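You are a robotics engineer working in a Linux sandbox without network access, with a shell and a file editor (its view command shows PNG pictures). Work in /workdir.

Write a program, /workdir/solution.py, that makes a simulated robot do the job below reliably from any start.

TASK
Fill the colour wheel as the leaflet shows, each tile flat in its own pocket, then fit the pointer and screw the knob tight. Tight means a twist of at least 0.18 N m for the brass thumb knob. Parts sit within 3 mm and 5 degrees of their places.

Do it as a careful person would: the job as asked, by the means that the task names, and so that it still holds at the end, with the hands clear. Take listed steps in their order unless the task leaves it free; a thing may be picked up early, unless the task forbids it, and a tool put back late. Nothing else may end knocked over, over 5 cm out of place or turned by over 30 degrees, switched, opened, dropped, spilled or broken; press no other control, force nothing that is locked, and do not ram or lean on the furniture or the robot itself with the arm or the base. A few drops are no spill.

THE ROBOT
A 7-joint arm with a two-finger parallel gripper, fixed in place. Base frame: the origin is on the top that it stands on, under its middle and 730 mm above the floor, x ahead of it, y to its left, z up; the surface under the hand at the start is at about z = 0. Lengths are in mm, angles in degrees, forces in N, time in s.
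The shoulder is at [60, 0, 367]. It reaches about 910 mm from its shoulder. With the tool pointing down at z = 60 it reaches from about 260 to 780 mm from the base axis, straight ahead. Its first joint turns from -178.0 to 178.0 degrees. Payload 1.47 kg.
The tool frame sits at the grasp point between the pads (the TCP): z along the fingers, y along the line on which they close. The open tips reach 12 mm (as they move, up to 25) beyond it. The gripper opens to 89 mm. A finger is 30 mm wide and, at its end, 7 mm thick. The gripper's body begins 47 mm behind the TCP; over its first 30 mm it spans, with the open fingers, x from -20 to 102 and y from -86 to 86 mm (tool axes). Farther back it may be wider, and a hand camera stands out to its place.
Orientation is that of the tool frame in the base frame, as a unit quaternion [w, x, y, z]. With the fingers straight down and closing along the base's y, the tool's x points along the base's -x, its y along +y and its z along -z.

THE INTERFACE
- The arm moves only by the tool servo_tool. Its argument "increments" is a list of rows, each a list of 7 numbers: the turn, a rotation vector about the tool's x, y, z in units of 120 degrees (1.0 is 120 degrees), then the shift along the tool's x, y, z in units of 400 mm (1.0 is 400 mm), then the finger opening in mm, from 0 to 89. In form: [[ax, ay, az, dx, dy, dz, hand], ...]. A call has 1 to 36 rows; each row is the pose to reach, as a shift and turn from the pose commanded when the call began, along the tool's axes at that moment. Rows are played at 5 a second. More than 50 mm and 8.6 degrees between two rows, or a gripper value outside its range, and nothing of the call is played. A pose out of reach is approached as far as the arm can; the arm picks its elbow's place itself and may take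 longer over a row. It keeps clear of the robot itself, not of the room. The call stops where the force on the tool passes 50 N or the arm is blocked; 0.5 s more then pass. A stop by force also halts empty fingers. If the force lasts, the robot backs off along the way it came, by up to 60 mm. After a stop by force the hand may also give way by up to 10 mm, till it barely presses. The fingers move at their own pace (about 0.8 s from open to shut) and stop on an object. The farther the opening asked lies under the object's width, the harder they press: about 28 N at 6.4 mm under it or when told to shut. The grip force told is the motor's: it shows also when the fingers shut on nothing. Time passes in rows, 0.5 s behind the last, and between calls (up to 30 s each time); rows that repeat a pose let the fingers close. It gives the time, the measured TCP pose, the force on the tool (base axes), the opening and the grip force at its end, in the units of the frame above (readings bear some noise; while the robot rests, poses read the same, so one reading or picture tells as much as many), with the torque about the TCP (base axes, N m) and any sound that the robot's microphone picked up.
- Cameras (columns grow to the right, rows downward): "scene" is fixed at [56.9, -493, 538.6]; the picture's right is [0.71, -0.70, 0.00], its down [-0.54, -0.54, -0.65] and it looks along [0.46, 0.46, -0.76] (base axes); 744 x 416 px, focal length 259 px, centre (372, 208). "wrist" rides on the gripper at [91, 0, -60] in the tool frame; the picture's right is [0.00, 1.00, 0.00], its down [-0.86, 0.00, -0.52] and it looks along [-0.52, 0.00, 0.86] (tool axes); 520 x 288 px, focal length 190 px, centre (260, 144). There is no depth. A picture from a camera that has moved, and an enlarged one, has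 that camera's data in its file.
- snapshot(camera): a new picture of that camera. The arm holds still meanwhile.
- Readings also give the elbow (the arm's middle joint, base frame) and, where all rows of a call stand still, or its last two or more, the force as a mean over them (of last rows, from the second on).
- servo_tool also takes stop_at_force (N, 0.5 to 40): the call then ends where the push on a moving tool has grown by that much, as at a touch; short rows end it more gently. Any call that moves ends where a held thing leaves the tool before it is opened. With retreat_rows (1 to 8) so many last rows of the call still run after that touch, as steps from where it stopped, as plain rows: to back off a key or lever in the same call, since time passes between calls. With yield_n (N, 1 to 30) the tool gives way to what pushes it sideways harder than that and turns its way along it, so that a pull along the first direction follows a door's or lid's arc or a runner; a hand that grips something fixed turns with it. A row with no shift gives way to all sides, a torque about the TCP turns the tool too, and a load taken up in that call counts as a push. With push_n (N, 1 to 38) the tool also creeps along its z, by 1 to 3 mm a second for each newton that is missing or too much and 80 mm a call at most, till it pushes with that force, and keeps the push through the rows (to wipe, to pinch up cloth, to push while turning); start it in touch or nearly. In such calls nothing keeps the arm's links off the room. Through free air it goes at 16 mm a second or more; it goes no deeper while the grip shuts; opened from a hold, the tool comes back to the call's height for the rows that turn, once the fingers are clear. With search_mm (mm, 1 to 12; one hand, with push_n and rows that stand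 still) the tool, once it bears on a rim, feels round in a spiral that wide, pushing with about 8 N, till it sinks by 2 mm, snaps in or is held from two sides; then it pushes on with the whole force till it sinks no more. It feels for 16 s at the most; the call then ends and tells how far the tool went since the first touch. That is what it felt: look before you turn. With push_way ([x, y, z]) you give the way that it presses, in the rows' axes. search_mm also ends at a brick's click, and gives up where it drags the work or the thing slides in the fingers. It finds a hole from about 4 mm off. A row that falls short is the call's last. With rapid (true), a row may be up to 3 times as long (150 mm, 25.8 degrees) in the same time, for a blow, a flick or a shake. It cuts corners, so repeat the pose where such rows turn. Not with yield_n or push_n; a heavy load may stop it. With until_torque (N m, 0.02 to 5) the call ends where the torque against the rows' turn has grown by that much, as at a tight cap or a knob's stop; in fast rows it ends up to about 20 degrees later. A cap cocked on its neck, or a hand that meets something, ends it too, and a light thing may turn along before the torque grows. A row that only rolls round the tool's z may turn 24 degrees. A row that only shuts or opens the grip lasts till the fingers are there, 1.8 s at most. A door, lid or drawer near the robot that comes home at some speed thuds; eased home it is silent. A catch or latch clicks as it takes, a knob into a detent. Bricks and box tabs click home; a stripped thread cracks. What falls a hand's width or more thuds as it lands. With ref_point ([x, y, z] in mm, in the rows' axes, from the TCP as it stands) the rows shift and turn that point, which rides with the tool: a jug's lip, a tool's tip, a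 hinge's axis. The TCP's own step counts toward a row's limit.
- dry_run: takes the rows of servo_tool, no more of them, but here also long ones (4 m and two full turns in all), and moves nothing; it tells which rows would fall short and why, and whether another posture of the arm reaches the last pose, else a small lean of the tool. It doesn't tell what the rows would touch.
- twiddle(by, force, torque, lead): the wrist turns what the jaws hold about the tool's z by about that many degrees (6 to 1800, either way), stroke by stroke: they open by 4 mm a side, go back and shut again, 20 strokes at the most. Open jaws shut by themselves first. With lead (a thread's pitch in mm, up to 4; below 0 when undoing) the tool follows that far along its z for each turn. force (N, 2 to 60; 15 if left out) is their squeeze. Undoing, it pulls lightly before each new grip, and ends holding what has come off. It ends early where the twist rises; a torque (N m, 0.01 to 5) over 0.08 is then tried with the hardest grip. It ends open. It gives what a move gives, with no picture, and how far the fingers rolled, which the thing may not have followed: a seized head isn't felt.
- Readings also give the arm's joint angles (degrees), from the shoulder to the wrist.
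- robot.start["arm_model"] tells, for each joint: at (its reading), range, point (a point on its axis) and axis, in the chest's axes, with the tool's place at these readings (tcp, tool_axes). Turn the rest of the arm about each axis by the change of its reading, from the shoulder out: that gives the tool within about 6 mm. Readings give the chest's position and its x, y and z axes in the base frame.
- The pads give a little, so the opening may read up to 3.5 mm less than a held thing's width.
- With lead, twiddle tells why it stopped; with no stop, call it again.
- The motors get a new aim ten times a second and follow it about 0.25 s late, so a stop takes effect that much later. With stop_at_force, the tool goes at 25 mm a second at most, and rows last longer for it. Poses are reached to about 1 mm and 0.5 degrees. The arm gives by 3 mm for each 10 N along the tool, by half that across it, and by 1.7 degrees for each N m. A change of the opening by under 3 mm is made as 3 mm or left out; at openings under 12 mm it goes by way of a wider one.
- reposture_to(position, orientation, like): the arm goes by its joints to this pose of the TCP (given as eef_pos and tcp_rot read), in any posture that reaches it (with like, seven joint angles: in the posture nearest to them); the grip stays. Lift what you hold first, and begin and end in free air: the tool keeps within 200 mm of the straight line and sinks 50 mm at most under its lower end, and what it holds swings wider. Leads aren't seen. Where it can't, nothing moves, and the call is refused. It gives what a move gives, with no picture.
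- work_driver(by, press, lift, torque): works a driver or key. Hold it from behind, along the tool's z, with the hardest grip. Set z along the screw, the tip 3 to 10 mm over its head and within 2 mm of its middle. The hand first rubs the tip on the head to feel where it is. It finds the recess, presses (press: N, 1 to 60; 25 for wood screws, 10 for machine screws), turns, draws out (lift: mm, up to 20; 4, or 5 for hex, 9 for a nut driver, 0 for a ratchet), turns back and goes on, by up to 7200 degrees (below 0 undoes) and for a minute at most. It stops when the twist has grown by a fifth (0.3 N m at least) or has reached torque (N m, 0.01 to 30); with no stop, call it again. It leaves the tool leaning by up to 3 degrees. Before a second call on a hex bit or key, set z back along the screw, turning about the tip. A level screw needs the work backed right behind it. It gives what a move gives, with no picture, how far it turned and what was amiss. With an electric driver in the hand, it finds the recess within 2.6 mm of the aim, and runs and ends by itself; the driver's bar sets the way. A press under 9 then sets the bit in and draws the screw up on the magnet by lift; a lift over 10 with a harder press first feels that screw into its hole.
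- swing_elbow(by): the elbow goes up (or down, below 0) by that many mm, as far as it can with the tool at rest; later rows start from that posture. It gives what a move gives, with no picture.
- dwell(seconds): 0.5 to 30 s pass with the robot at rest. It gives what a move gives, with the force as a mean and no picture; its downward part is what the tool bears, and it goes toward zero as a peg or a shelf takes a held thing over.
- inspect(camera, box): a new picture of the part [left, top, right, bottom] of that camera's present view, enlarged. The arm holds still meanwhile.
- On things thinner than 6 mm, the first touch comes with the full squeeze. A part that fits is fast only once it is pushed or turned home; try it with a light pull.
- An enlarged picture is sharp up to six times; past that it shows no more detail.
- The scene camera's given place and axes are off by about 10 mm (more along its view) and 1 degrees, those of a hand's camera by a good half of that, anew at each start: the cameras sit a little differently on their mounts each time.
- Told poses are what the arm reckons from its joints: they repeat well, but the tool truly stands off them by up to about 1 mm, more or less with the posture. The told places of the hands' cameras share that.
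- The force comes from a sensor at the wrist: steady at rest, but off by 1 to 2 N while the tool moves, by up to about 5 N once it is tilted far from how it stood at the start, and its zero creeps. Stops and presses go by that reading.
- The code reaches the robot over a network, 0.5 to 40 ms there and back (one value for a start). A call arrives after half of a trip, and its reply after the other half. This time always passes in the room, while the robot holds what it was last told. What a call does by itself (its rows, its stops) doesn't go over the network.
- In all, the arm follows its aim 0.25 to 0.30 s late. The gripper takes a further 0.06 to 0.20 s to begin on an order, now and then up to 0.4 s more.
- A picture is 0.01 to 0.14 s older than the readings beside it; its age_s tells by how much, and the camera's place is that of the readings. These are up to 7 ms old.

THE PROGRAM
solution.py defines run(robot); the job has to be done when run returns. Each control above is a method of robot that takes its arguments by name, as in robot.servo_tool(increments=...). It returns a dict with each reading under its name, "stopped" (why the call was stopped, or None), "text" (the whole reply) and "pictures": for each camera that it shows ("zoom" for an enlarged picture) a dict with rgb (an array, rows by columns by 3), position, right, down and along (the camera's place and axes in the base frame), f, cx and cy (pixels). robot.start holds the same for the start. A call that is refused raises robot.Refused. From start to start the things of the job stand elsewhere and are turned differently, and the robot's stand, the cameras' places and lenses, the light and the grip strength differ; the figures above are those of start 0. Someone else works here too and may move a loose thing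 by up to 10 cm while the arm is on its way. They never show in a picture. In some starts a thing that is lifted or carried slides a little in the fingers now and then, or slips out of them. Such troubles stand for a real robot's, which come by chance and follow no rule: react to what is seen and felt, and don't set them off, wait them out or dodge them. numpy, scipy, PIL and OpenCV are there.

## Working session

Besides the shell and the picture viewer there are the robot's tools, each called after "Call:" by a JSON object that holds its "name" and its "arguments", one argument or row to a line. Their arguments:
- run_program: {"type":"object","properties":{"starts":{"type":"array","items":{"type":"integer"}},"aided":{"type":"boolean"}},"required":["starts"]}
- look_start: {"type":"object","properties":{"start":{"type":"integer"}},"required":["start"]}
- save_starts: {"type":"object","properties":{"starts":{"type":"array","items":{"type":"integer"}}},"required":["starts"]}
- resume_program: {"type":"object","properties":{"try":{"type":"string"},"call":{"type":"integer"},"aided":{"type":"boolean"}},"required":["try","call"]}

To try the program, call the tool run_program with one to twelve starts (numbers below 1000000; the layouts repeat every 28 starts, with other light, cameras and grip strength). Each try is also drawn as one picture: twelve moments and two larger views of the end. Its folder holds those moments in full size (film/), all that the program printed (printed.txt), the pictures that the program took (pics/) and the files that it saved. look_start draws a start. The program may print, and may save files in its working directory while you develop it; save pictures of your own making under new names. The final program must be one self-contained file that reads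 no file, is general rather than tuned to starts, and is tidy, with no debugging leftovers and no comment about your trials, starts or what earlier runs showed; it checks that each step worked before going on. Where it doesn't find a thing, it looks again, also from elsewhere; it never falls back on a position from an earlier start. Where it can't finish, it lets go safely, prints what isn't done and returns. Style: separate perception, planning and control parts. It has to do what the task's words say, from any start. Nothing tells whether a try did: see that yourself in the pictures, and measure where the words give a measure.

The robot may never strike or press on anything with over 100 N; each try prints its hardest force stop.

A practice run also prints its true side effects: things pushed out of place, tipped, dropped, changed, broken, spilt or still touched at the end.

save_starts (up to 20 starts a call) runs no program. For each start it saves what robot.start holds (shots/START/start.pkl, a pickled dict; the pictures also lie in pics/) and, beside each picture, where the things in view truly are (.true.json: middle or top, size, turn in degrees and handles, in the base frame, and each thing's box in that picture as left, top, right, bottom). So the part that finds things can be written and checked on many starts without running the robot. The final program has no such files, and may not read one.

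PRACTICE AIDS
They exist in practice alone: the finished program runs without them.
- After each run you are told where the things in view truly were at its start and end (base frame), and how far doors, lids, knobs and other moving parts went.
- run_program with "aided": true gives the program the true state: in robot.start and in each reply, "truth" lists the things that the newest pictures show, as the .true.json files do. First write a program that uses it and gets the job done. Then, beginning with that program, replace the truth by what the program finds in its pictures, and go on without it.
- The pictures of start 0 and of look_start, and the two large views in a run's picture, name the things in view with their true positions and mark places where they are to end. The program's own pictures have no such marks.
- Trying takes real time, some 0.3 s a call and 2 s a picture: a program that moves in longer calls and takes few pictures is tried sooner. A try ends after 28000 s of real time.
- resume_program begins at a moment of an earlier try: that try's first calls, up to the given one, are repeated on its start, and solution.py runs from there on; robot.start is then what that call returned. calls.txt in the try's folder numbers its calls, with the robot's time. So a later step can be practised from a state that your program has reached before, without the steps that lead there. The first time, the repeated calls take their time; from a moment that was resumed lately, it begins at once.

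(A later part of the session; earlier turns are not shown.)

```bash
cd /workdir/dev/src; cat 00_head* 10_* 20_* 50_*
```

```text
"""Fill the colour wheel as its leaflet shows, fit the pointer and screw the knob tight.

The file has six parts: geometry helpers, the shapes of the kit and of the hand, perception,
planning, control, and the job that ties them together. Lengths are in mm, angles in degrees,
forces in N. A pose is a 4 x 4 matrix, given in the base frame unless its name says otherwise.
"""

import copy
import itertools
from dataclasses import dataclass, replace

import cv2
import numpy as np
from scipy.optimize import linear_sum_assignment
from scipy.spatial.transform import Rotation


class Setback(Exception):
    """A step did not work out; the job looks again and repeats it."""


# ======================================================================================
# Geometry
# ======================================================================================

UP = np.array([0.0, 0.0, 1.0])
inv = np.linalg.inv
norm = np.linalg.norm


def pose(rotation=np.eye(3), position=(0, 0, 0)):
    matrix = np.eye(4)
    matrix[:3, :3], matrix[:3, 3] = rotation, position
    return matrix


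def shift(x=0.0, y=0.0, z=0.0):
    return pose(position=(x, y, z))


def turn(x=0.0, y=0.0, z=0.0):
    """The rotation by the rotation vector (x, y, z)."""
    return pose(cv2.Rodrigues(np.radians([x, y, z]))[0])


def nudge(step):
    """The pose made of a shift, step[:3], and a rotation vector, step[3:]."""
    return shift(*step[:3]) @ turn(*step[3:6])


def difference(start, end):
    """The step for which start @ nudge(step) is end."""
    relative = inv(start) @ end
    return np.r_[relative[:3, 3], Rotation.from_matrix(relative[:3, :3]).as_rotvec(degrees=True)]


def apart(first, second):
    """The distance and the angle between two poses."""
    step = difference(first, second)
    return norm(step[:3]), norm(step[3:])


def apply(matrix, points):
    return np.asarray(points) @ matrix[:3, :3].T + matrix[:3, 3]


def unit(vectors):
    return vectors / np.maximum(norm(vectors, axis=-1, keepdims=True), 1e-9)


def wrap(angle):
    return (angle + 180.0) % 360.0 - 180.0


def bearing(vector):
    return np.degrees(np.arctan2(vector[1], vector[0]))


def angle_between(first, second):
    return np.degrees(np.arccos(np.clip(np.sum(unit(first) * unit(second), axis=-1), -1, 1)))


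def tilt_of(matrix):
    return angle_between(matrix[:3, 2], UP)


def laid_flat(matrix, height):
    """The level pose at this height that has the same place and heading."""
    return shift(*matrix[:2, 3], height) @ turn(z=bearing(matrix[:, 0]))


def ring(radius, z=0.0, count=24, first=0.0, last=None):
    """Points on a circle round the z axis, or on its arc from the bearing first to last."""
    end = first + 360.0 if last is None else last
    angles = np.radians(np.linspace(first, end, count, endpoint=last is not None))
    return np.c_[radius * np.cos(angles), radius * np.sin(angles), np.full(count, float(z))]


def box_corners(xs, ys, zs):
    return np.array(list(itertools.product(xs, ys, zs)), float)


def sample_edges(starts, ends, spacing):
    """Evenly spaced points on straight edges, and the direction of the edge at each."""
    lengths = norm(ends - starts, axis=1)
    reached = np.cumsum(lengths)
    places = np.arange(spacing / 2, reached[-1], spacing)
    index = np.searchsorted(reached, places)
    directions = unit(ends - starts)[index]
    return ends[index] - directions * (reached[index] - places)[:, None], directions


def sample_outline(corners, spacing):
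    return sample_edges(corners, np.roll(corners, -1, axis=0), spacing)


def solve(residuals, start, spread, tolerance, rounds=6):
    """Robust Gauss-Newton fit of parameters that are expected within spread of zero."""
    values, spread = np.array(start, float), np.asarray(spread, float)
    for _ in range(rounds):
        errors = residuals(values)
        slopes = np.array([(residuals(values + 0.01 * axis) - errors) / 0.01
                           for axis in np.eye(len(values))])
        weights = 1 / (tolerance ** 2 + errors ** 2) / max(1.0, len(errors) / 40)
        step = np.linalg.solve((slopes * weights) @ slopes.T + np.diag(spread ** -2),
                               -(slopes * weights) @ errors - values / spread ** 2)
        values += step
        if np.abs(step).max() < 0.01:
            break
    return values


# ======================================================================================
# Shapes of the kit and of the hand
# ======================================================================================

MAT_TOP = 12.0
MAT_SIZE = (880.0, 350.0)
LEAFLET_SIZE, LEAFLET_LEAN, LEAFLET_FOOT = (420.0, 297.0), 60.0, 7.0

# The wheel's frame lies under its middle, with x towards the yellow dot.
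WHEEL_RADIUS, RIM_INSIDE = 135.0, 127.0
POCKET_FLOOR, WALL_TOP, HALF_WALL = 22.0, 28.0, 1.2
RING_APOTHEM, HUB_APOTHEM, DOT_CIRCLE = 76.6, 19.6, 101.0
PILLAR_RADIUS, PILLAR_TOP, STUD_RADIUS, STUD_TOP = 8.0, 53.0, 3.0, 77.0

# A tile's frame lies under its peg, with x pointing away from the wheel's middle.
TILE_PLAY, TILE_THICKNESS, PEG_RADIUS, PEG_TOP = 1.0, 8.0, 7.0, 25.0
HUE_PEG_CIRCLE, TINT_PEG_CIRCLE = 95.5, 45.0

# The frames of the pointer and the knob lie under their bores.
HUB_RADIUS, HUB_HEIGHT, BLADE_LENGTH, BLADE_THICKNESS = 12.0, 12.0, 100.0, 4.0
KNOB_RADIUS, KNOB_HEIGHT, STEM_RADIUS, STEM_HEIGHT = 13.8, 19.0, 7.3, 5.0

# The hues run clockwise from the yellow dot; each tint lies inside its hue.
HUES = ("yellow", "yellow orange", "orange", "red orange", "red", "red violet",
        "violet", "blue violet", "blue", "blue green", "green", "yellow green")
# The tiles in the leaflet's order, with their colours in light that shows the mat as grey 120.
TILE_COLOURS = {
    "blue": (66, 94, 165), "red": (161, 51, 51), "yellow": (214, 195, 42),
    "green": (45, 94, 53), "violet": (103, 52, 126), "orange": (210, 113, 49),
    "red violet": (138, 43, 89), "red orange": (182, 73, 50), "yellow orange": (172, 121, 30),
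    "yellow green": (95, 127, 34), "blue green": (35, 104, 107), "blue violet": (69, 65, 110),
    "blue tint": (125, 148, 180), "red tint": (162, 109, 117), "yellow tint": (189, 176, 120),
    "green tint": (115, 158, 122), "violet tint": (152, 125, 172), "orange tint": (183, 144, 105),
}
PARTS = (*TILE_COLOURS, "pointer", "knob")


def is_tint(name):
    return name.endswith(" tint")


def pocket_turn(name):
    return turn(z=-30.0 * HUES.index(name.removesuffix(" tint")))


def pocket_outline(name, inset=0.0):
    """The corners of a pocket that lies on the wheel's x axis, anticlockwise, drawn in by inset."""
    gap = HALF_WALL + inset

    def on_wall(x, wall_bearing):
        angle = np.radians(wall_bearing)
        return x, x * np.tan(angle) - gap / np.cos(angle), 0.0

    if is_tint(name):
        outer = RING_APOTHEM - gap
        half = np.array([(outer, outer * np.tan(np.radians(15)), 0.0),
                         apply(turn(z=30), (outer, -gap, 0.0)), on_wall(HUB_APOTHEM + inset, 30)])
    else:
        outer = RIM_INSIDE - inset
        span = 15 - np.degrees(np.arcsin(gap / outer))
        half = np.vstack([ring(outer, 0, 3, span / 5, span), on_wall(RING_APOTHEM + gap, 15)])
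    return np.vstack([half[::-1] * (1, -1, 1), half])


def peg_circle(name):
    return TINT_PEG_CIRCLE if is_tint(name) else HUE_PEG_CIRCLE


def seat_of(name):
    """Where a part belongs, in the wheel's frame."""
    if name == "pointer":
        return shift(z=PILLAR_TOP) @ turn(z=90)
    if name == "knob":
        return shift(z=PILLAR_TOP + HUB_HEIGHT)
    return pocket_turn(name) @ shift(peg_circle(name), 0, POCKET_FLOOR)


@dataclass
class Handle:
    """Where the pads pinch a part, and how far above its seat it meets its pocket or the stud."""
    height: float
    width: float
    finger_room: float
    entry: float


def handle_of(name):
    if name == "pointer":
        return Handle(HUB_HEIGHT / 2, 2 * HUB_RADIUS, 7.0, STUD_TOP - PILLAR_TOP)
    if name == "knob":
        return Handle(12.0, 2 * KNOB_RADIUS, 8.0, STUD_TOP - PILLAR_TOP - HUB_HEIGHT)
    return Handle(21.0, 2 * PEG_RADIUS, 10.0, WALL_TOP - POCKET_FLOOR)


def prism(outline, bottom, top):
    return np.vstack([outline + (0, 0, bottom), outline + (0, 0, top)])


def convex_pieces(name):
    """The corners of the convex pieces that make up a part, in its own frame."""
    if name == "pointer":
        half = np.array([(HUB_RADIUS, 6.5, 0), (90, 1.0, 0), (BLADE_LENGTH - 2, 0.3, 0)])
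        blade = np.vstack([half * (x, y, 1) for x in (-1, 1) for y in (-1, 1)])
        return [prism(blade, 0, BLADE_THICKNESS), prism(ring(HUB_RADIUS), 0.3, HUB_HEIGHT - 0.3)]
    if name == "knob":
        head = [prism(ring(KNOB_RADIUS), STEM_HEIGHT + 1.5, KNOB_HEIGHT - 1.2),
                prism(ring(KNOB_RADIUS - 1.4), STEM_HEIGHT, KNOB_HEIGHT)]
        return [np.vstack(head), prism(ring(STEM_RADIUS), 0, STEM_HEIGHT)]
    plate = pocket_outline(name, TILE_PLAY) - (peg_circle(name), 0, 0)
    return [prism(plate, 0.3, TILE_THICKNESS - 0.3),
            prism(ring(PEG_RADIUS - 0.3, count=16), TILE_THICKNESS, PEG_TOP - 0.5)]


def finger_tip(opening):
    """How far the finger tips reach beyond the TCP; they swing on 55 mm links."""
    return 25.0 - 0.88 * (55.0 - np.sqrt(55.0 ** 2 - (opening / 2 - 7.0) ** 2))


def finger_boxes(opening):
    """Boxes in the tool frame that enclose what the hand camera sees of the fingers."""
    inner, tip = opening / 2, finger_tip(opening)
    parts = (((-16, 16), (inner - 1.0, inner + 8.5), (tip - 16, tip + 1.5)),
             ((-16, 16), (inner - 1.0, inner + 14.5), (tip - 50, tip - 12)),
             ((-20, 20), (inner + 2.0, inner + 24.0), (tip - 60, tip - 33)),
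             ((-20, 20), (inner + 2.0, inner + 45.0), (tip - 70, tip - 50)))
    return [box_corners(*part) * (1, side, 1) for part in parts for side in (-1, 1)]


def hand_spheres(opening):
    """Spheres (x, y, z, radius) in the tool frame that stand for the hand and its camera."""
    inner, tip = opening / 2, finger_tip(opening)
    half = [(x, inner + 3.5, tip - 3.5, 3.5) for x in (-12, 0, 12)]
    half += [(x, inner + 7, tip - back, 8) for x in (-8, 8) for back in (20, 33)]
    half += [(0, inner + 14, tip - 45, 19), (0, inner + 28, tip - 68, 20),
             (0, 25, -75, 32), (0, 22, -115, 40), (90, 12, -62, 18)]
    middle = [(55, 0, -66, 22), (-35, 0, -108, 30), (0, 0, -160, 50)]
    return np.vstack([half, np.array(half) * (1, -1, 1, 1), middle])


# ======================================================================================
# Control
# ======================================================================================

class Hand:
    """Moves the tool, works the fingers and takes pictures."""

    def __init__(self, robot, arm):
        self.robot, self.arm = robot, arm
        self.read(robot.start)
        self.aim, self.asked_opening = self.tool, self.opening
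        self.lens = robot.start["pictures"]["wrist"]
        self.told_mount = inv(self.tool) @ camera_pose(self.lens)
        self.mount_error = np.eye(4)

    @property
    def mount(self):
        return self.told_mount @ self.mount_error

    @property
    def twist(self):
        """How far the upper arm is rolled away from its plain posture."""
        return abs(self.joints[2])

    def read(self, reply):
        rotation = Rotation.from_quat(np.roll(reply["tcp_rot"], -1))
        self.tool = pose(rotation.as_matrix(), reply["eef_pos"])
        self.opening, self.joints = reply["opening"], np.array(reply["joint angles"])
        self.force, self.torque = np.array(reply["wrist_force"]), np.array(reply["wrist_torque"])
        return reply

    def rows(self, poses):
        steps = [difference(self.aim, target) for target in poses]
        return [[*(step[3:] / 120).tolist(), *(step[:3] / 400).tolist(), float(self.asked_opening)]
                for step in steps]

    def play(self, poses, **options):
        """Plays the poses as rows, in as many calls as needed; returns why it stopped, if it did."""
        while poses:
            near = itertools.takewhile(lambda target: apart(self.aim, target)[1] < 160, poses[:36])
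            count = len(list(near))
            reply = self.read(self.robot.servo_tool(increments=self.rows(poses[:count]), **options))
            self.aim, poses = poses[count - 1], poses[count:]
            distance, angle = apart(self.aim, self.tool)
            if reply["stopped"] or distance > 4 or angle > 2.5:
                self.aim = self.tool
                return reply["stopped"] or "fell short"
        self.aim = self.aim @ nudge(0.25 * difference(self.aim, self.tool))
        return None

    def follow(self, poses, opening=None):
        """Moves through free air and comes to rest."""
        self.asked_opening = self.asked_opening if opening is None else opening
        stopped = self.play(poses + poses[-1:])
        if stopped:
            raise Setback(f"a move ended early: {stopped}")

    def move(self, goal, opening=None):
        self.follow(steps_between(self.aim, goal), opening)

    def feel(self, goal, speed=20.0, force=4.0):
        """Moves towards the goal at so many mm a second; returns whether something was touched."""
        return self.play(steps_between(self.aim, goal, longest=speed / 5), stop_at_force=force) is not None

    def set_opening(self, opening):
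        self.asked_opening = opening
        self.play([self.aim] * 3)

    def roll(self, angle, speed=100.0, **options):
        """Turns the tool about its own axis at so many degrees a second; returns whether it was stopped."""
        turns = np.linspace(0, angle / 120, int(np.ceil(abs(angle) / (speed / 5))) + 1)[1:]
        rows = [[0, 0, part, 0, 0, 0, float(self.asked_opening)] for part in turns.tolist()]
        reply = self.read(self.robot.servo_tool(increments=rows, **options))
        self.aim = self.tool
        return reply["stopped"]

    def weigh(self):
        """The upward force on the tool at rest."""
        return self.read(self.robot.dwell(seconds=0.5))["mean force"][2]

    def straighten(self, goal=None):
        """Brings the arm into its plain elbow-up posture, with the tool at goal or where it is."""
        goal = self.tool if goal is None else goal
        joints = self.arm.inverse(goal[None])[0][0]
        try:
            reply = self.read(self.robot.reposture_to(
                position=goal[:3, 3].tolist(), like=joints.tolist(),
                orientation=np.roll(Rotation.from_matrix(goal[:3, :3]).as_quat(), 1).tolist()))
        except self.robot.Refused:
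            return
        self.aim = self.tool if reply["stopped"] else goal

    def look(self, target=None, height=None):
        """A view from the hand camera, enlarged to show this many mm about the target if given."""
        if target is None:
            picture = self.robot.snapshot(camera="wrist")["pictures"]["wrist"]
        else:
            lens = self.lens
            size = np.array(lens["rgb"].shape[1::-1])
            local = apply(inv(self.tool @ self.mount), target)
            middle = lens["f"] * local[:2] / local[2] + (lens["cx"], lens["cy"])
            half = size / 2 * np.clip(lens["f"] * height / local[2] / size[1], 1 / 6, 1)
            middle = np.clip(middle, half, size - half)
            box = np.round(np.r_[middle - half, middle + half]).astype(int).tolist()
            picture = self.robot.inspect(camera="wrist", box=box)["pictures"]["zoom"]
        return View(picture, self.tool @ self.mount, self.tool, self.opening)

    def look_from_scene(self):
        picture = self.robot.snapshot(camera="scene")["pictures"]["scene"]
        return View(picture, camera_pose(picture))
```

```bash
cd /workdir/dev/src; cat 60_*
```

```text
# ======================================================================================
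# The job
# ======================================================================================

ATTEMPTS = 8
# Places to look at, in the mat's frame: along its middle, along its near side, and beyond.
SURVEY = [(-420, 0), (-140, 0), (140, 0), (420, 0)]
WIDER_SURVEY = [(250, -200), (0, -190), (-250, -200), (-500, -150), (-380, 170), (380, 170), (500, -150)]
# Shifts of the aim, along the tool's x and y, for each try at lowering a part into its seat.
AIM_OFFSETS = [(0, 0), (0, 0), (-0.7, 0), (0.7, 0), (0, 0.7), (0, -0.7), (0, 0)]


def close_view(name):
    """From how far a part is viewed closely, and how many mm the picture's height spans."""
    return (260.0, 270.0) if name == "pointer" else (180.0, 140.0)


@dataclass
class Load:
    """The part in the hand, its pose in the tool frame, and its seat in the wheel's frame."""
    name: str
    held: np.ndarray
    seat: np.ndarray = None


class Job:
    def __init__(self, robot):
        self.arm = Arm(robot.start)
        self.hand, self.planner = Hand(robot, self.arm), Planner(self.arm)
        self.site = self.load = None
        self.tried_grips = []

    # ---- Getting about and looking

    def spheres(self, opening=None):
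        spheres = hand_spheres(opening or max(self.hand.opening, 14.0))
        if self.load is None:
            return spheres
        corners = apply(self.load.held, np.vstack(convex_pieces(self.load.name)))
        return np.vstack([spheres, np.c_[corners, np.ones(len(corners))]])

    def go(self, goal, opening, solids):
        """Follows a clear route, and undoes the twist that the arm took on if there is room for that."""
        spheres = self.spheres(opening)
        self.hand.follow(self.planner.route(self.hand.aim, goal, spheres, solids), opening)
        if self.hand.twist > 25 and (apply(goal, spheres[:, :3])[:, 2] - spheres[:, 3]).min() > 75:
            self.hand.straighten(goal)

    def travel(self, goal, opening=None, without=None):
        """Goes to the goal; an arm that is badly twisted goes by way of the open space above the table."""
        solids = self.site.solids(without or (self.load and self.load.name))
        if self.hand.twist > 60:
            polar = self.arm.to_polar(self.hand.aim[None])
            polar[0, 1:] = 390, 300, np.clip(polar[0, 3], -90, 90), 0, 0
            self.go(self.arm.from_polar(polar)[0], None, solids)
        self.go(goal, opening, solids)

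    def look_at(self, target, distance, height=None, slant=0.0, others=(), twist=None):
        """Takes the hand camera to where it shows the target, and a picture this many mm high."""
        opening = None if self.load else (89.0 if height is None else 60.0)
        twist = self.arm.to_polar(self.hand.aim[None])[0, 3] if twist is None else twist
        goal = self.planner.viewpoint(self.hand.mount, target, distance, slant, others, twist,
                                      self.spheres(opening), self.site.solids())
        self.travel(goal, opening)
        return self.hand.look(None if height is None else target, height)

    def on_mat(self, x, y):
        return apply(self.site.mat, (x, y, 0))

    # ---- The survey

    def take_bearings(self):
        """Finds the wheel and the mat from afar, and raises the arm into its working posture."""
        scene = self.hand.look_from_scene()
        polar = self.arm.to_polar(self.hand.tool[None])
        polar[0, 1:3] = 360, 340
        self.hand.move(pose(self.hand.tool[:3, :3], self.arm.from_polar(polar)[0, :3, 3]), 89.0)
        polar[0, 3] = np.copysign(90, polar[0, 3])
        self.hand.straighten(self.arm.from_polar(polar)[0])
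        for look in (lambda: scene, self.hand.look_from_scene, self.hand.look):
            view = look()
            wheel = find_wheel(view)
            if wheel is not None:
                self.site = Site(laid_flat(wheel, MAT_TOP), find_mat([view], wheel))
                return
        raise Setback("the wheel is not in sight")

    def calibrate(self):
        """Views the wheel from several poses to learn how the hand camera sits; returns the views."""
        site, views, guesses = self.site, [], []
        self.hand.mount_error = np.eye(4)
        side = np.copysign(1, self.arm.to_polar(self.hand.aim[None])[0, 3])
        for offset, distance, twist in ((0, 300, 90), (50, 200, 45), (0, 260, 0), (-50, 200, -45), (0, 300, -90)):
            target = apply(site.wheel, (0, 0, WALL_TOP)) + offset * site.mat[:3, 0]
            view = self.look_at(target, distance, twist=side * twist)
            wheel = find_wheel(view)
            if wheel is not None:
                views, guesses, site.wheel = views + [view], guesses + [wheel], laid_flat(wheel, MAT_TOP)
        if len(views) < 4:
            raise Setback("the wheel showed in too few views")
        mount_error, wheel, shares = calibrate_mount(views, guesses)
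        if min(shares) < 0.7:
            raise Setback("the views of the wheel disagree")
        self.hand.mount_error, site.wheel = mount_error, wheel
        for view in views:
            view.camera = view.camera @ mount_error
        return views

    def survey(self):
        if self.site is None:
            self.take_bearings()
        site, views = self.site, self.calibrate()
        site.mat = find_mat(views, site.wheel)
        site.leaflet, site.palette = find_leaflet(views, site.mat), Palette(views, site.mat)
        for view in views[::2]:
            site.note(view)
        for x, y in SURVEY:
            site.note(self.look_at(self.on_mat(x, y), 380))
        for x, y in WIDER_SURVEY:
            loose = site.loose()
            if len(loose) == len(PARTS) and max(sighting.doubt for sighting in loose.values()) < 3.5:
                break
            self.glance(self.on_mat(x, y))

    def glance(self, target, slant=0.0):
        """Notes what lies round the target, if the camera can be brought there."""
        try:
            self.site.note(self.look_at(target, 300, slant=slant))
        except Setback as setback:
            print(f"could not look round: {setback}")

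    # ---- Finding things again

    def relocate_wheel(self):
        site = self.site
        last = apply(site.wheel, (0, 0, WALL_TOP))
        for target, slant in ((last, 0), (last, 25), (self.on_mat(-120, 0), 0), (self.on_mat(120, 0), 0)):
            view = self.clear_of_parts(self.look_at(target, 330, slant=slant))
            wheel = find_wheel(view, site.fitted)
            if wheel is not None:
                site.wheel, _ = refine_wheel(view, laid_flat(wheel, MAT_TOP), site.fitted, (6, 4, 2))
                return
        raise Setback("the wheel is not in sight")

    def clear_of_parts(self, view):
        """The view without the held part and the fitted pointer, which hide walls of the wheel."""
        if self.load:
            view = view.without(convex_pieces(self.load.name), view.tool @ self.load.held)
        if "pointer" in self.site.fitted:
            view = view.without(convex_pieces("pointer"), self.site.wheel @ seat_of("pointer"))
        return view

    def track_wheel(self, view, reaches):
        """The wheel's pose as this close view has it, or None if it is not where it was."""
        wheel, share = refine_wheel(self.clear_of_parts(view), self.site.wheel, self.site.fitted,
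                                    reaches, (5, 5, 1, 0.2, 0.2, 3))
        if share < 0.55:
            return None
        self.site.wheel = laid_flat(wheel, MAT_TOP)
        return wheel

    def find(self, name):
        """A close sighting of a loose part: where it was last seen, near there, or anywhere."""
        site = self.site
        known = site.loose().get(name)
        last = known.blob.place if known else self.hand.tool[:3, 3] * (1, 1, 0)
        for place in [None, last] + [self.on_mat(*spot) for spot in SURVEY + WIDER_SURVEY]:
            if place is not None:
                self.glance(place)
            known = site.loose().get(name)
            if known is not None:
                view = self.look_at(known.blob.place, *close_view(name))
                site.forget(known.blob.place)
                site.note(view)
                seen = site.loose().get(name)
                if seen is not None and seen.blob.view is view:
                    return seen
        raise Setback(f"the {name} is not in sight")

    def measure(self, name):
        """The pose of a loose part, from views on several sides."""
        blobs = [self.find(name).blob]
        place = blobs[0].place
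        for slant in (45, 45, 45) if name == "knob" else (35,):
            view = self.look_at(place, *close_view(name), slant, [blob.view.eye - place for blob in blobs])
            near = [blob for _, blob in find_blobs([name], view, self.site.palette, self.site.wheel)
                    if norm(blob.place - place) < 40]
            blobs += sorted(near, key=lambda blob: norm(blob.place - place))[:1]
        if len(blobs) < 2:
            raise Setback(f"the {name} did not show from the side")
        part, share = measure_part(name, blobs, self.site.palette)
        if share < 0.6:
            raise Setback(f"the outline of the {name} is unclear")
        return laid_flat(part, part[2, 3]) if tilt_of(part) < (6 if name == "knob" else 3) else part

    # ---- Picking up and setting down

    def pick(self, name):
        site, hand, handle = self.site, self.hand, handle_of(name)
        part = self.measure(name)
        spins = {"pointer": (0, 180), "knob": range(0, 360, 45) if tilt_of(part) < 1 else ()}.get(name, (0,))
        seats = [site.wheel @ seat_of(name) @ turn(z=spin) for spin in spins]
        grip, seat = self.planner.choose_grip(name, part, seats, site.solids(name), self.tried_grips)
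        self.tried_grips.append(part @ grip)
        self.travel(part @ grip @ shift(z=-BACK_OFF), handle.width + 2 * FINGER_GAP, without=name)
        view = hand.look(apply(part, (0, 0, handle.height / 2)), 160 if name == "pointer" else 110)
        part, share = refine_lying(name, [view], site.palette, part, (3, 3, 0.3, 0.3, 0.3, 4))
        if share < 0.55:
            raise Setback(f"the {name} is no longer where it was")
        if hand.feel(part @ grip):
            raise Setback(f"the fingers met something on their way to the {name}")
        hand.set_opening(0.0)
        pinch = (0, 0, handle.height)
        offset = apply(inv(hand.tool) @ part, pinch) - apply(inv(grip), pinch)
        self.load = Load(name, shift(*offset * (1, 0, 1)) @ inv(grip), None if seat is None else inv(site.wheel) @ seat)
        if not self.still_holds():
            raise Setback(f"the fingers shut to {hand.opening} mm on the {name}")
        site.forget(site.loose()[name].blob.place)
        if name == "pointer" and not site.pointer_rests:
            site.pointer_rests = [block(laid_flat(part, MAT_TOP), (-70, 70), (-15, 15), (0, 8))]

    def still_holds(self):
        return abs(self.hand.opening - handle_of(self.load.name).width + 0.5) < 3

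    def check_load(self, view):
        """Measures how the load sits in the fingers, which may have changed on the way."""
        load, palette = self.load, self.site.palette
        held, share = refine_held(load.name, view, palette, load.held)
        if share < 0.8:
            slid, slid_share = refine_held(load.name, view, palette, load.held, looseness=4)
            if slid_share > share + 0.05:
                held, share = slid, slid_share
        if share < 0.5:
            load.seat = None
            raise Setback(f"it is unclear how the {load.name} sits in the fingers")
        load.held = held

    def let_go(self):
        """Opens the fingers a little and draws the hand back along them."""
        width, self.load = self.hand.opening, None
        self.hand.set_opening(max(width, 14.0) + FINGER_GAP)
        self.hand.move(self.hand.aim @ shift(z=-22))
        self.hand.move(self.hand.aim @ shift(z=-30), 60.0)

    def set_down(self):
        """Stands the load on a free patch of the mat."""
        site, hand, load = self.site, self.hand, self.load
        rest = self.planner.choose_rest(load.name, load.held, hand.tool[:3, 3], site.mat, site.solids(load.name))
        self.travel(shift(z=BACK_OFF) @ rest @ inv(load.held))
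        if not hand.feel(shift(z=5) @ rest @ inv(load.held)):
            hand.feel(shift(z=-8) @ rest @ inv(load.held), speed=5.0, force=3.0)
        if (hand.tool @ load.held)[2, 3] > MAT_TOP + 15:
            self.glance(rest[:3, 3])
            raise Setback(f"the {load.name} met something on its way down")
        self.let_go()
        self.glance(rest[:3, 3])

    # ---- Fitting

    def tool_at_seat(self, wheel, height, offset=(0, 0)):
        """The tool pose that holds the load this high over its seat, shifted by the offset."""
        tool = wheel @ shift(z=height) @ self.load.seat @ inv(self.load.held)
        return shift(*tool[:3, :2] @ offset) @ tool

    def height_over_seat(self, wheel):
        return (inv(wheel @ self.load.seat) @ self.hand.tool @ self.load.held)[2, 3]

    def sight_seat(self, span, reaches):
        """Measures the load and the wheel in one picture; returns the wheel's pose, or None."""
        view = self.hand.look(apply(self.hand.tool @ self.load.held, (0, 0, -span / 20)), span)
        self.check_load(view)
        return self.track_wheel(view, reaches)

    def bring_over_seat(self):
        """Carries the load to just above the pocket or the stud, wherever the wheel stands by then."""
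        hand, load = self.hand, self.load
        low = handle_of(load.name).entry + 6
        high = max(CRUISE_HEIGHT + 2 - MAT_TOP - load.seat[2, 3], low + 8)
        for _ in range(3):
            self.travel(self.tool_at_seat(self.site.wheel, high))
            wheel = self.sight_seat(190, (8, 5, 3, 1.5))
            if wheel is not None:
                hand.move(self.tool_at_seat(wheel, high))
                if hand.feel(self.tool_at_seat(wheel, low), speed=25.0):
                    raise Setback(f"the {load.name} met something above its seat")
                return
            self.relocate_wheel()
        raise Setback("the wheel does not stay in place")

    def touch_down(self, offset):
        """Lines the load up by sight and lowers it to a light touch; returns the wheel's pose."""
        hand, name = self.hand, self.load.name
        entry = handle_of(name).entry
        wheel = self.sight_seat(170 if name == "pointer" else 110, (4, 2, 1.2))
        if wheel is None:
            raise Setback("the wheel has moved")
        hand.move(self.tool_at_seat(wheel, entry + 4, offset))
        hand.feel(self.tool_at_seat(wheel, entry - 7.5, offset), speed=4.0, force=3.0)
        return wheel

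    def lift_off(self, wheel):
        """Raises a load that landed on the edge; an early touch shows that it slid down in the fingers."""
        load, entry = self.load, handle_of(self.load.name).entry
        slide = self.height_over_seat(wheel) - entry
        if slide > 0.5:
            load.held = shift(*-slide * self.hand.tool[2, :3]) @ load.held
        self.hand.move(shift(z=entry + 5 - self.height_over_seat(wheel)) @ self.hand.aim)

    def insert(self):
        """Lowers a tile into its pocket, or the pointer down the stud, and lets go."""
        hand, name = self.hand, self.load.name
        entry = handle_of(name).entry
        self.bring_over_seat()
        for offset in AIM_OFFSETS:
            wheel = self.touch_down(offset)
            if self.height_over_seat(wheel) < entry - 1.5:
                if self.height_over_seat(wheel) > 8:
                    hand.feel(shift(z=4 - self.height_over_seat(wheel)) @ hand.aim, speed=10.0, force=6.0)
                if self.height_over_seat(wheel) > 1:
                    hand.feel(shift(z=-1 - self.height_over_seat(wheel)) @ hand.aim, speed=4.0, force=5.0)
                if self.height_over_seat(wheel) < 2.2:
                    return self.let_go()
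            self.lift_off(wheel)
        raise Setback(f"the {name} does not go in")

    def screw_on(self):
        raise Setback("todo")

    def sits_right(self, name, view):
        site = self.site
        site.fitted.append(name)
        wheel = self.track_wheel(view, (4, 2, 1.2))
        site.fitted.pop()
        if wheel is None:
            return False
        part, share = refine_seated(name, view, site.palette, wheel @ seat_of(name))
        distance, angle = apart(wheel @ seat_of(name), part)
        return share > 0.6 and distance < 2.2 and angle < 3.5

    def check_seated(self, name):
        """Looks at a part that was let go from where the hand is; in doubt, from another side too."""
        def middle():
            return apply(self.site.wheel @ seat_of(name), (0, 0, 8))

        distance, span = close_view(name)
        if not self.sits_right(name, self.hand.look(middle(), span)):
            self.relocate_wheel()
            if not self.sits_right(name, self.look_at(middle(), distance, span, slant=40)):
                raise Setback(f"the {name} does not sit right")

    def fit(self, name):
        for _ in range(3):
            if self.load is None:
                self.pick(name)
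            if self.load.seat is not None:
                break
            self.set_down()
        else:
            raise Setback(f"no grip on the {name} serves to fit it")
        if name == "knob":
            self.screw_on()
        else:
            self.insert()
        self.check_seated(name)
        self.site.fitted.append(name)
        self.tried_grips = []

    # ---- The whole

    def recover(self):
        """Gets the hand free after a setback."""
        if self.load is not None and not self.still_holds():
            self.let_go()
        elif self.hand.tool[2, 3] < CRUISE_HEIGHT + 20:
            self.hand.move(shift(z=15) @ self.hand.aim if self.load else self.hand.aim @ shift(z=-25))

    def persist(self, step, *arguments):
        for attempt in range(ATTEMPTS):
            try:
                if attempt:
                    self.recover()
                return step(*arguments)
            except Setback as setback:
                print(f"setback: {setback}")
        raise Setback("too many setbacks")

    def stand_clear(self):
        if self.load is not None:
            self.set_down()
        if self.site is not None:
            self.look_at(self.site.wheel[:3, 3], 330)


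def run(robot):
    job = Job(robot)
    try:
        job.persist(job.survey)
        for name in PARTS:
            job.persist(job.fit, name)
    except Setback as setback:
        print(f"giving up: {setback}")
    job.persist(job.stand_clear)
    undone = job.site.unfitted() if job.site else PARTS
    print(f"not done: {', '.join(undone)}" if undone else "done: the wheel is full, the pointer on, the knob tight")
```

Call:
{"name": "run_program", "arguments": {
  "starts": [3,8,15,11,12,24]
}}

```text
start 3: the program ran to its end; ended at 508 s after 349 calls; force stops 0; side effects: cw green is still touched; picture: runs/017_start3/film.png
truly, at the start (base frame, mm): colour wheel base middle [310.0, 255.0, 51.0], turned -90.0 degrees; yellow tile middle [117.0, 301.0, 20.0], turned -152.0 degrees; yellow orange tile middle [390.0, -28.0, 25.0], turned -65.0 degrees; orange tile middle [105.0, 525.0, 13.0], turned 36.0 degrees; red orange tile middle [355.0, 640.0, 25.0], turned -90.0 degrees; red tile middle [271.0, 450.0, 25.0], turned -88.0 degrees; red violet tile middle [271.0, 62.0, 25.0], turned -76.0 degrees; violet tile middle [214.0, 681.0, 25.0], turned 99.0 degrees; blue violet tile middle [393.0, 718.0, 19.0], turned -173.0 degrees; blue tile middle [271.0, 590.0, 25.0], turned -107.0 degrees; blue green tile middle [432.0, -196.0, 21.0], turned 8.0 degrees; green tile middle [188.0, -131.0, 25.0], turned -99.0 degrees; yellow green tile middle [283.0, -164.0, 25.0], turned -66.0 degrees; yellow tint tile middle [477.0, -24.0, 25.0], turned -73.0 degrees; orange tint tile middle [350.0, 450.0, 25.0], turned -103.0 degrees; red tint tile middle [184.0, -35.0, 25.0], turned -90.0 degrees
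truly, at the end (base frame, mm): colour wheel base middle [310.0, 255.0, 51.0], turned -90.0 degrees; yellow tile middle [116.0, 301.0, 19.0], turned -152.0 degrees; yellow orange tile middle [390.0, -28.0, 25.0], turned -65.0 degrees; orange tile middle [105.0, 525.0, 13.0], turned 36.0 degrees; red orange tile middle [355.0, 640.0, 25.0], turned -90.0 degrees; red tile middle [259.0, 167.0, 47.0], turned 150.0 degrees; red violet tile middle [271.0, 62.0, 25.0], turned -76.0 degrees; violet tile middle [214.0, 681.0, 25.0], turned 99.0 degrees; blue violet tile middle [393.0, 719.0, 18.0], turned -174.0 degrees; blue tile middle [259.0, 344.0, 47.0], turned 30.0 degrees; green tile middle [366.0, 344.0, 61.0], turned -31.0 degrees; yellow green tile middle [283.0, -164.0, 25.0], turned -66.0 degrees; yellow tint tile middle [477.0, -24.0, 25.0], turned -73.0 degrees; orange tint tile middle [350.0, 450.0, 25.0], turned -103.0 degrees; red tint tile middle [184.0, -35.0, 25.0], turned -90.0 degrees; violet tint tile middle [350.0, 545.0, 25.0], turned -91.0 degrees
69 setback: the blue does not go in
100 setback: the fingers shut to 0.0 mm on the red
129 setback: the green is no longer where it was
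136 setback: the green is no longer where it was
141 setback: the green did not show from the side
189 setback: the green does not go in
229 setback: the green does not go in
269 setback: the green does not go in
309 setback: the green does not go in
349 setback: the green does not go in
349 Traceback (most recent call last):
  File "solution.py", line 1944, in run
    try: _run(p)
         ~~~~^^^
  File "solution.py", line 1915, in run
    job.persist(job.fit,name)
    ~~~~~~~~~~~^^^^^^^^^^^^^^
  File "solution.py", line 1764, in persist
    raise Setback("too many setbacks")
<run_path>.Setback: too many setbacks

349 calls 350 real 570 cpu 33

start 8: the program ran to its end; ended at 751 s after 430 calls; force stops 0; side effects: none; picture: runs/017_start8/film.png
truly, at the start (base frame, mm): colour wheel base middle [358.0, -78.0, 51.0], turned -135.0 degrees; yellow tile middle [556.0, 308.0, 25.0], turned -137.0 degrees; yellow orange tile middle [145.0, -311.0, 25.0], turned -105.0 degrees; orange tile middle [464.0, 329.0, 13.0], turned -101.0 degrees; red orange tile middle [717.0, 239.0, 13.0], turned 137.0 degrees; red tile middle [468.0, 87.0, 25.0], turned -134.0 degrees; red violet tile middle [193.0, -187.0, 25.0], turned -121.0 degrees; violet tile middle [370.0, 194.0, 22.0], turned -150.0 degrees; blue violet tile middle [615.0, 228.0, 25.0], turned 131.0 degrees; blue tile middle [537.0, 155.0, 25.0], turned -121.0 degrees; blue green tile middle [14.0, -369.0, 22.0], turned 134.0 degrees; green tile middle [-2.0, -264.0, 25.0], turned -145.0 degrees; yellow green tile middle [105.0, -426.0, 25.0], turned 94.0 degrees; yellow tint tile middle [243.0, -436.0, 25.0], turned -24.0 degrees; orange tint tile middle [524.0, 30.0, 25.0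], turned -148.0 degrees; red tint tile middle [63.0, -193.0, 25.0], turned -135.0 degrees
truly, at the end (base frame, mm): colour wheel base middle [359.0, -81.0, 51.0], turned -136.0 degrees; yellow tile middle [430.0, -155.0, 47.0], turned -136.0 degrees; yellow orange tile middle [145.0, -311.0, 25.0], turned -105.0 degrees; orange tile middle [331.0, -180.0, 47.0], turned 164.0 degrees; red orange tile middle [717.0, 239.0, 13.0], turned 137.0 degrees; red tile middle [468.0, 87.0, 25.0], turned -134.0 degrees; red violet tile middle [193.0, -187.0, 25.0], turned -121.0 degrees; violet tile middle [289.0, -8.0, 47.0], turned 44.0 degrees; blue violet tile middle [615.0, 228.0, 25.0], turned 131.0 degrees; blue tile middle [537.0, 155.0, 25.0], turned -121.0 degrees; blue green tile middle [14.0, -369.0, 21.0], turned 134.0 degrees; green tile middle [-2.0, -264.0, 25.0], turned -145.0 degrees; yellow green tile middle [105.0, -426.0, 25.0], turned 94.0 degrees; yellow tint tile middle [392.0, -116.0, 47.0], turned -137.0 degrees; orange tint tile middle [524.0, 30.0, 25.0], turned -148.0 degrees; red tint tile middle [63.0, -193.0, 25.0], turned -135.0 degrees
101 setback: the violet does not sit right
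274 setback: a move ended early: fell short
310 setback: the knob is not in sight
340 setback: the knob is not in sight
371 setback: the knob is not in sight
401 setback: the knob is not in sight
430 ABORT by watchdog
430 calls 431 real 721 cpu 76

start 15: the program ran to its end; ended at 618 s after 457 calls; force stops 0; side effects: cw pointer is still touched; picture: runs/017_start15/film.png
truly, at the start (base frame, mm): colour wheel base middle [435.0, -4.0, 51.0], turned -135.0 degrees; yellow tile middle [482.0, 222.0, 25.0], turned -55.0 degrees; yellow orange tile middle [295.0, -336.0, 25.0], turned -171.0 degrees; orange tile middle [566.0, 425.0, 13.0], turned 76.0 degrees; red orange tile middle [699.0, 201.0, 25.0], turned 33.0 degrees; red tile middle [545.0, 162.0, 25.0], turned -134.0 degrees; red violet tile middle [239.0, -259.0, 25.0], turned -178.0 degrees; violet tile middle [361.0, 212.0, 18.0], turned 88.0 degrees; blue violet tile middle [680.0, 297.0, 25.0], turned -132.0 degrees; blue tile middle [613.0, 230.0, 25.0], turned -121.0 degrees; blue green tile middle [139.0, -349.0, 21.0], turned -156.0 degrees; yellow green tile middle [204.0, -409.0, 21.0], turned -39.0 degrees; yellow tint tile middle [199.0, -178.0, 25.0], turned -148.0 degrees; orange tint tile middle [628.0, 123.0, 25.0], turned -112.0 degrees; red tint tile middle [301.0, 150.0, 13.0], turned 98.0 degrees; violet tint tile middle [793.0, 326.0, 13.0], turned 123.0 degrees
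truly, at the end (base frame, mm): colour wheel base middle [435.0, -4.0, 51.0], turned -135.0 degrees; yellow tile middle [482.0, 222.0, 25.0], turned -55.0 degrees; yellow orange tile middle [295.0, -336.0, 25.0], turned -171.0 degrees; orange tile middle [566.0, 425.0, 13.0], turned 76.0 degrees; red orange tile middle [699.0, 201.0, 25.0], turned 33.0 degrees; red tile middle [337.0, -30.0, 47.0], turned 106.0 degrees; red violet tile middle [239.0, -259.0, 25.0], turned -178.0 degrees; violet tile middle [360.0, 213.0, 18.0], turned 89.0 degrees; blue violet tile middle [680.0, 297.0, 25.0], turned -132.0 degrees; blue tile middle [462.0, 95.0, 47.0], turned -15.0 degrees; blue green tile middle [139.0, -350.0, 21.0], turned -156.0 degrees; green tile middle [534.0, 23.0, 47.0], turned -75.0 degrees; yellow green tile middle [204.0, -410.0, 21.0], turned -40.0 degrees; yellow tint tile middle [199.0, -178.0, 25.0], turned -148.0 degrees; orange tint tile middle [628.0, 123.0, 25.0], turned -112.0 degrees; red tint tile middle [389.0, -16.0, 47.0], turned 105.0 degrees
83 setback: the red does not sit right
115 setback: the green is no longer where it was
196 setback: the red tint does not sit right
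222 setback: the outline of the pointer is unclear
262 setback: the pointer does not go in
295 setback: the pointer does not go in
328 setback: the pointer does not go in
360 setback: the pointer does not go in
392 setback: the pointer does not go in
424 setback: the pointer does not go in
457 setback: the pointer does not go in
457 Traceback (most recent call last):
  File "solution.py", line 1944, in run
    try: _run(p)
         ~~~~^^^
  File "solution.py", line 1915, in run
    job.persist(job.fit,name)
    ~~~~~~~~~~~^^^^^^^^^^^^^^
  File "solution.py", line 1764, in persist
    raise Setback("too many setbacks")
<run_path>.Setback: too many setbacks

457 calls 458 real 681 cpu 48

start 11: the program ran to its end; ended at 296 s after 178 calls; force stops 0; side effects: none; picture: runs/017_start11/film.png
truly, at the start (base frame, mm): colour wheel base middle [310.0, 155.0, 51.0], turned -90.0 degrees; yellow tile middle [88.0, 322.0, 13.0], turned 110.0 degrees; yellow orange tile middle [450.0, -74.0, 25.0], turned -137.0 degrees; orange tile middle [189.0, 437.0, 25.0], turned 21.0 degrees; red orange tile middle [279.0, 636.0, 13.0], turned -67.0 degrees; red tile middle [419.0, 601.0, 23.0], turned 16.0 degrees; red violet tile middle [271.0, -38.0, 25.0], turned -76.0 degrees; violet tile middle [96.0, 498.0, 13.0], turned 139.0 degrees; blue violet tile middle [297.0, 539.0, 25.0], turned -11.0 degrees; blue tile middle [273.0, 456.0, 25.0], turned 67.0 degrees; blue green tile middle [355.0, -166.0, 25.0], turned -30.0 degrees; green tile middle [188.0, -231.0, 25.0], turned -99.0 degrees; yellow green tile middle [500.0, -174.0, 20.0], turned 128.0 degrees; yellow tint tile middle [266.0, -135.0, 25.0], turned -103.0 degrees; orange tint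 tile middle [350.0, 350.0, 25.0], turned -103.0 degrees; red tint tile middle [184.0, -135.0, 25.0], turned -90.0 degrees
truly, at the end (base frame, mm): colour wheel base middle [310.0, 155.0, 51.0], turned -90.0 degrees; yellow tile middle [88.0, 322.0, 13.0], turned 110.0 degrees; yellow orange tile middle [399.0, 104.0, 47.0], turned -120.0 degrees; orange tile middle [189.0, 437.0, 25.0], turned 21.0 degrees; red orange tile middle [279.0, 636.0, 13.0], turned -67.0 degrees; red tile middle [419.0, 602.0, 23.0], turned 16.0 degrees; red violet tile middle [221.0, 104.0, 47.0], turned 121.0 degrees; violet tile middle [96.0, 498.0, 13.0], turned 139.0 degrees; blue violet tile middle [297.0, 539.0, 25.0], turned -11.0 degrees; blue tile middle [273.0, 456.0, 25.0], turned 67.0 degrees; blue green tile middle [310.0, 257.0, 47.0], turned 1.0 degrees; green tile middle [188.0, -231.0, 25.0], turned -99.0 degrees; yellow green tile middle [500.0, -174.0, 20.0], turned 128.0 degrees; yellow tint tile middle [266.0, -135.0, 25.0], turned -103.0 degrees; orange tint tile middle [333.0, 112.0, 50.0], turned -150.0 degrees; red tint tile middle [184.0, -135.0, 25.0], turned -90.0 degrees
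169 setback: the orange tint does not sit right
178 REFUSED servo_tool the rows must be a list of 1 to 36 entries
178 Traceback (most recent call last):
  File "solution.py", line 1944, in run
    try: _run(p)
         ~~~~^^^
  File "solution.py", line 1915, in run
    job.persist(job.fit,name)
    ~~~~~~~~~~~^^^^^^^^^^^^^^
  File "solution.py", line 1761, in persist
    return step(*arguments)
  File "solution.py", line 1837, in g
    return f(s,*a,**k)
  File "solution.py", line 1733, in fit
    self.pick(name)
    ~~~~~~~~~^^^^^^
  File "solution.py", line 1579, in pick
    part = self.measure(name)
  File "solution.py", line 1561, in measure
    blobs = [self.find(name).blob]
             ~~~~~~~~~^^^^^^
  File "solution.py", line 1548, in find
    self.glance(place)
    ~~~~~~~~~~~^^^^^^^
  File "solution.py", line 1507, in glance
    self.site.note(self.look_at(target, 300, slant=slant))
                   ~~~~~~~~~~~~^^^^^^^^^^^^^^^^^^^^^^^^^^
  File "solution.py", line 1443, in look_at
    self.travel(goal, opening)
    ~~~~~~~~~~~^^^^^^^^^^^^^^^
  File "solution.py", line 1435, in travel
    self.go(goal, opening, solids)
    ~~~~~~~^^^^^^^^^^^^^^^^^^^^^^^
  File "solution.py", line 1424, in go
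    self.hand.follow(self.planner.route(self.hand.aim, goal, spheres, solids), opening)
    ~~~~~~~~~~~~~~~~^^^^^^^^^^^^^^^^^^^^^^^^^^^^^^^^^^^^^^^^^^^^^^^^^^^^^^^^^^^^^^^^^^^
  File "solution.py", line 1321, in follow
    stopped = self.play(poses + poses[-1:])
  File "solution.py", line 1309, in play
    reply = self.read(self.robot.servo_tool(increments=self.rows(poses[:count]), **options))
                      ~~~~~~~~~~~~~~~~~~~~~^^^^^^^^^^^^^^^^^^^^^^^^^^^^^^^^^^^^^^^^^^^^^^^^
  File "solution.py", line 1932, in call
    try: rep=getattr(s.r,name)(**kw)
             ~~~~~~~~~~~~~~~~~^^^^^^
           ~~~~~~~~~~~~^^
Refused: the rows must be a list of 1 to 36 entries

178 calls 179 real 305 cpu 33

start 12: the program ran to its end; ended at 172 s after 97 calls; force stops 0; side effects: none; picture: runs/017_start12/film.png
truly, at the start (base frame, mm): colour wheel base middle [310.0, 255.0, 51.0], turned -90.0 degrees; yellow tile middle [103.0, 346.0, 13.0], turned 27.0 degrees; yellow orange tile middle [456.0, -118.0, 25.0], turned -117.0 degrees; orange tile middle [91.0, 598.0, 13.0], turned -67.0 degrees; red orange tile middle [305.0, 732.0, 13.0], turned -70.0 degrees; red tile middle [271.0, 450.0, 25.0], turned -88.0 degrees; red violet tile middle [271.0, 62.0, 25.0], turned -76.0 degrees; violet tile middle [88.0, 475.0, 13.0], turned -178.0 degrees; blue violet tile middle [271.0, 641.0, 25.0], turned -87.0 degrees; blue tile middle [271.0, 547.0, 25.0], turned -76.0 degrees; blue green tile middle [368.0, -159.0, 25.0], turned -64.0 degrees; green tile middle [188.0, -131.0, 25.0], turned -99.0 degrees; yellow green tile middle [363.0, -49.0, 25.0], turned -149.0 degrees; yellow tint tile middle [266.0, -35.0, 25.0], turned -103.0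 degrees; orange tint tile middle [350.0, 450.0, 25.0], turned -103.0 degrees; red tint tile middle [184.0, -35.0, 25.0], turned -90.0 degrees
truly, at the end (base frame, mm): colour wheel base middle [310.0, 255.0, 51.0], turned -90.0 degrees; yellow tile middle [103.0, 346.0, 13.0], turned 27.0 degrees; yellow orange tile middle [456.0, -118.0, 25.0], turned -117.0 degrees; orange tile middle [91.0, 598.0, 13.0], turned -67.0 degrees; red orange tile middle [305.0, 732.0, 13.0], turned -70.0 degrees; red tile middle [271.0, 450.0, 25.0], turned -88.0 degrees; red violet tile middle [221.0, 204.0, 47.0], turned 120.0 degrees; violet tile middle [88.0, 475.0, 13.0], turned -178.0 degrees; blue violet tile middle [271.0, 641.0, 25.0], turned -87.0 degrees; blue tile middle [271.0, 547.0, 25.0], turned -76.0 degrees; blue green tile middle [368.0, -159.0, 25.0], turned -64.0 degrees; green tile middle [188.0, -131.0, 25.0], turned -99.0 degrees; yellow green tile middle [363.0, -49.0, 25.0], turned -149.0 degrees; yellow tint tile middle [266.0, -35.0, 25.0], turned -103.0 degrees; orange tint tile middle [350.0, 450.0, 25.0], turned -103.0 degrees; red tint tile middle [184.0, -35.0, 25.0], turned -90.0 degrees
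69 setback: the blue green did not show from the side
73 setback: the blue green did not show from the side
77 setback: the blue green did not show from the side
81 setback: the blue green did not show from the side
85 setback: the blue green did not show from the side
89 setback: the blue green did not show from the side
93 setback: the blue green did not show from the side
97 setback: the blue green did not show from the side
97 Traceback (most recent call last):
  File "solution.py", line 1944, in run
    try: _run(p)
         ~~~~^^^
  File "solution.py", line 1915, in run
    job.persist(job.fit,name)
    ~~~~~~~~~~~^^^^^^^^^^^^^^
  File "solution.py", line 1764, in persist
    raise Setback("too many setbacks")
<run_path>.Setback: too many setbacks

97 calls 98 real 178 cpu 23

start 24: the program ran to its end; ended at 531 s after 313 calls; force stops 0; side effects: none; picture: runs/017_start24/film.png
truly, at the start (base frame, mm): colour wheel base middle [310.0, 255.0, 51.0], turned -90.0 degrees; yellow tile middle [124.0, 339.0, 21.0], turned 90.0 degrees; yellow orange tile middle [425.0, -86.0, 25.0], turned -95.0 degrees; orange tile middle [193.0, 605.0, 25.0], turned 9.0 degrees; red orange tile middle [344.0, 575.0, 25.0], turned -94.0 degrees; red tile middle [271.0, 450.0, 25.0], turned -88.0 degrees; red violet tile middle [271.0, 62.0, 25.0], turned -76.0 degrees; violet tile middle [88.0, 528.0, 13.0], turned 52.0 degrees; blue violet tile middle [271.0, 641.0, 25.0], turned -87.0 degrees; blue tile middle [271.0, 547.0, 25.0], turned -76.0 degrees; blue green tile middle [271.0, -131.0, 25.0], turned -98.0 degrees; green tile middle [188.0, -131.0, 25.0], turned -99.0 degrees; yellow green tile middle [356.0, -118.0, 25.0], turned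 83.0 degrees; yellow tint tile middle [266.0, -35.0, 25.0], turned -103.0 degrees; orange tint tile middle [350.0, 450.0, 25.0], turned -103.0 degrees; red tint tile middle [184.0, -35.0, 25.0], turned -90.0 degrees
truly, at the end (base frame, mm): colour wheel base middle [310.0, 255.0, 51.0], turned -90.0 degrees; yellow tile middle [124.0, 339.0, 21.0], turned 90.0 degrees; yellow orange tile middle [399.0, 204.0, 47.0], turned -120.0 degrees; orange tile middle [193.0, 605.0, 25.0], turned 9.0 degrees; red orange tile middle [344.0, 575.0, 25.0], turned -94.0 degrees; red tile middle [271.0, 450.0, 25.0], turned -88.0 degrees; red violet tile middle [221.0, 204.0, 47.0], turned 120.0 degrees; violet tile middle [88.0, 528.0, 13.0], turned 52.0 degrees; blue violet tile middle [271.0, 641.0, 25.0], turned -87.0 degrees; blue tile middle [271.0, 547.0, 25.0], turned -76.0 degrees; blue green tile middle [309.0, 358.0, 47.0], turned 0.0 degrees; green tile middle [188.0, -131.0, 25.0], turned -99.0 degrees; yellow green tile middle [356.0, -118.0, 25.0], turned 83.0 degrees; yellow tint tile middle [266.0, -35.0, 25.0], turned -103.0 degrees; orange tint tile middle [333.0, 214.0, 47.0], turned -150.0 degrees; red tint tile middle [184.0, -35.0, 25.0], turned -90.0 degrees
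67 setback: the blue green does not sit right
238 setback: no grip on the knob is in reach
247 setback: no grip on the knob is in reach
258 setback: no grip on the knob is in reach
269 setback: no grip on the knob is in reach
280 setback: no grip on the knob is in reach
291 setback: no grip on the knob is in reach
302 setback: no grip on the knob is in reach
313 setback: the outline of the knob is unclear
313 Traceback (most recent call last):
  File "solution.py", line 1944, in run
    try: _run(p)
         ~~~~^^^
  File "solution.py", line 1915, in run
    job.persist(job.fit,name)
    ~~~~~~~~~~~^^^^^^^^^^^^^^
  File "solution.py", line 1764, in persist
    raise Setback("too many setbacks")
<run_path>.Setback: too many setbacks

313 calls 314 real 551 cpu 55
```

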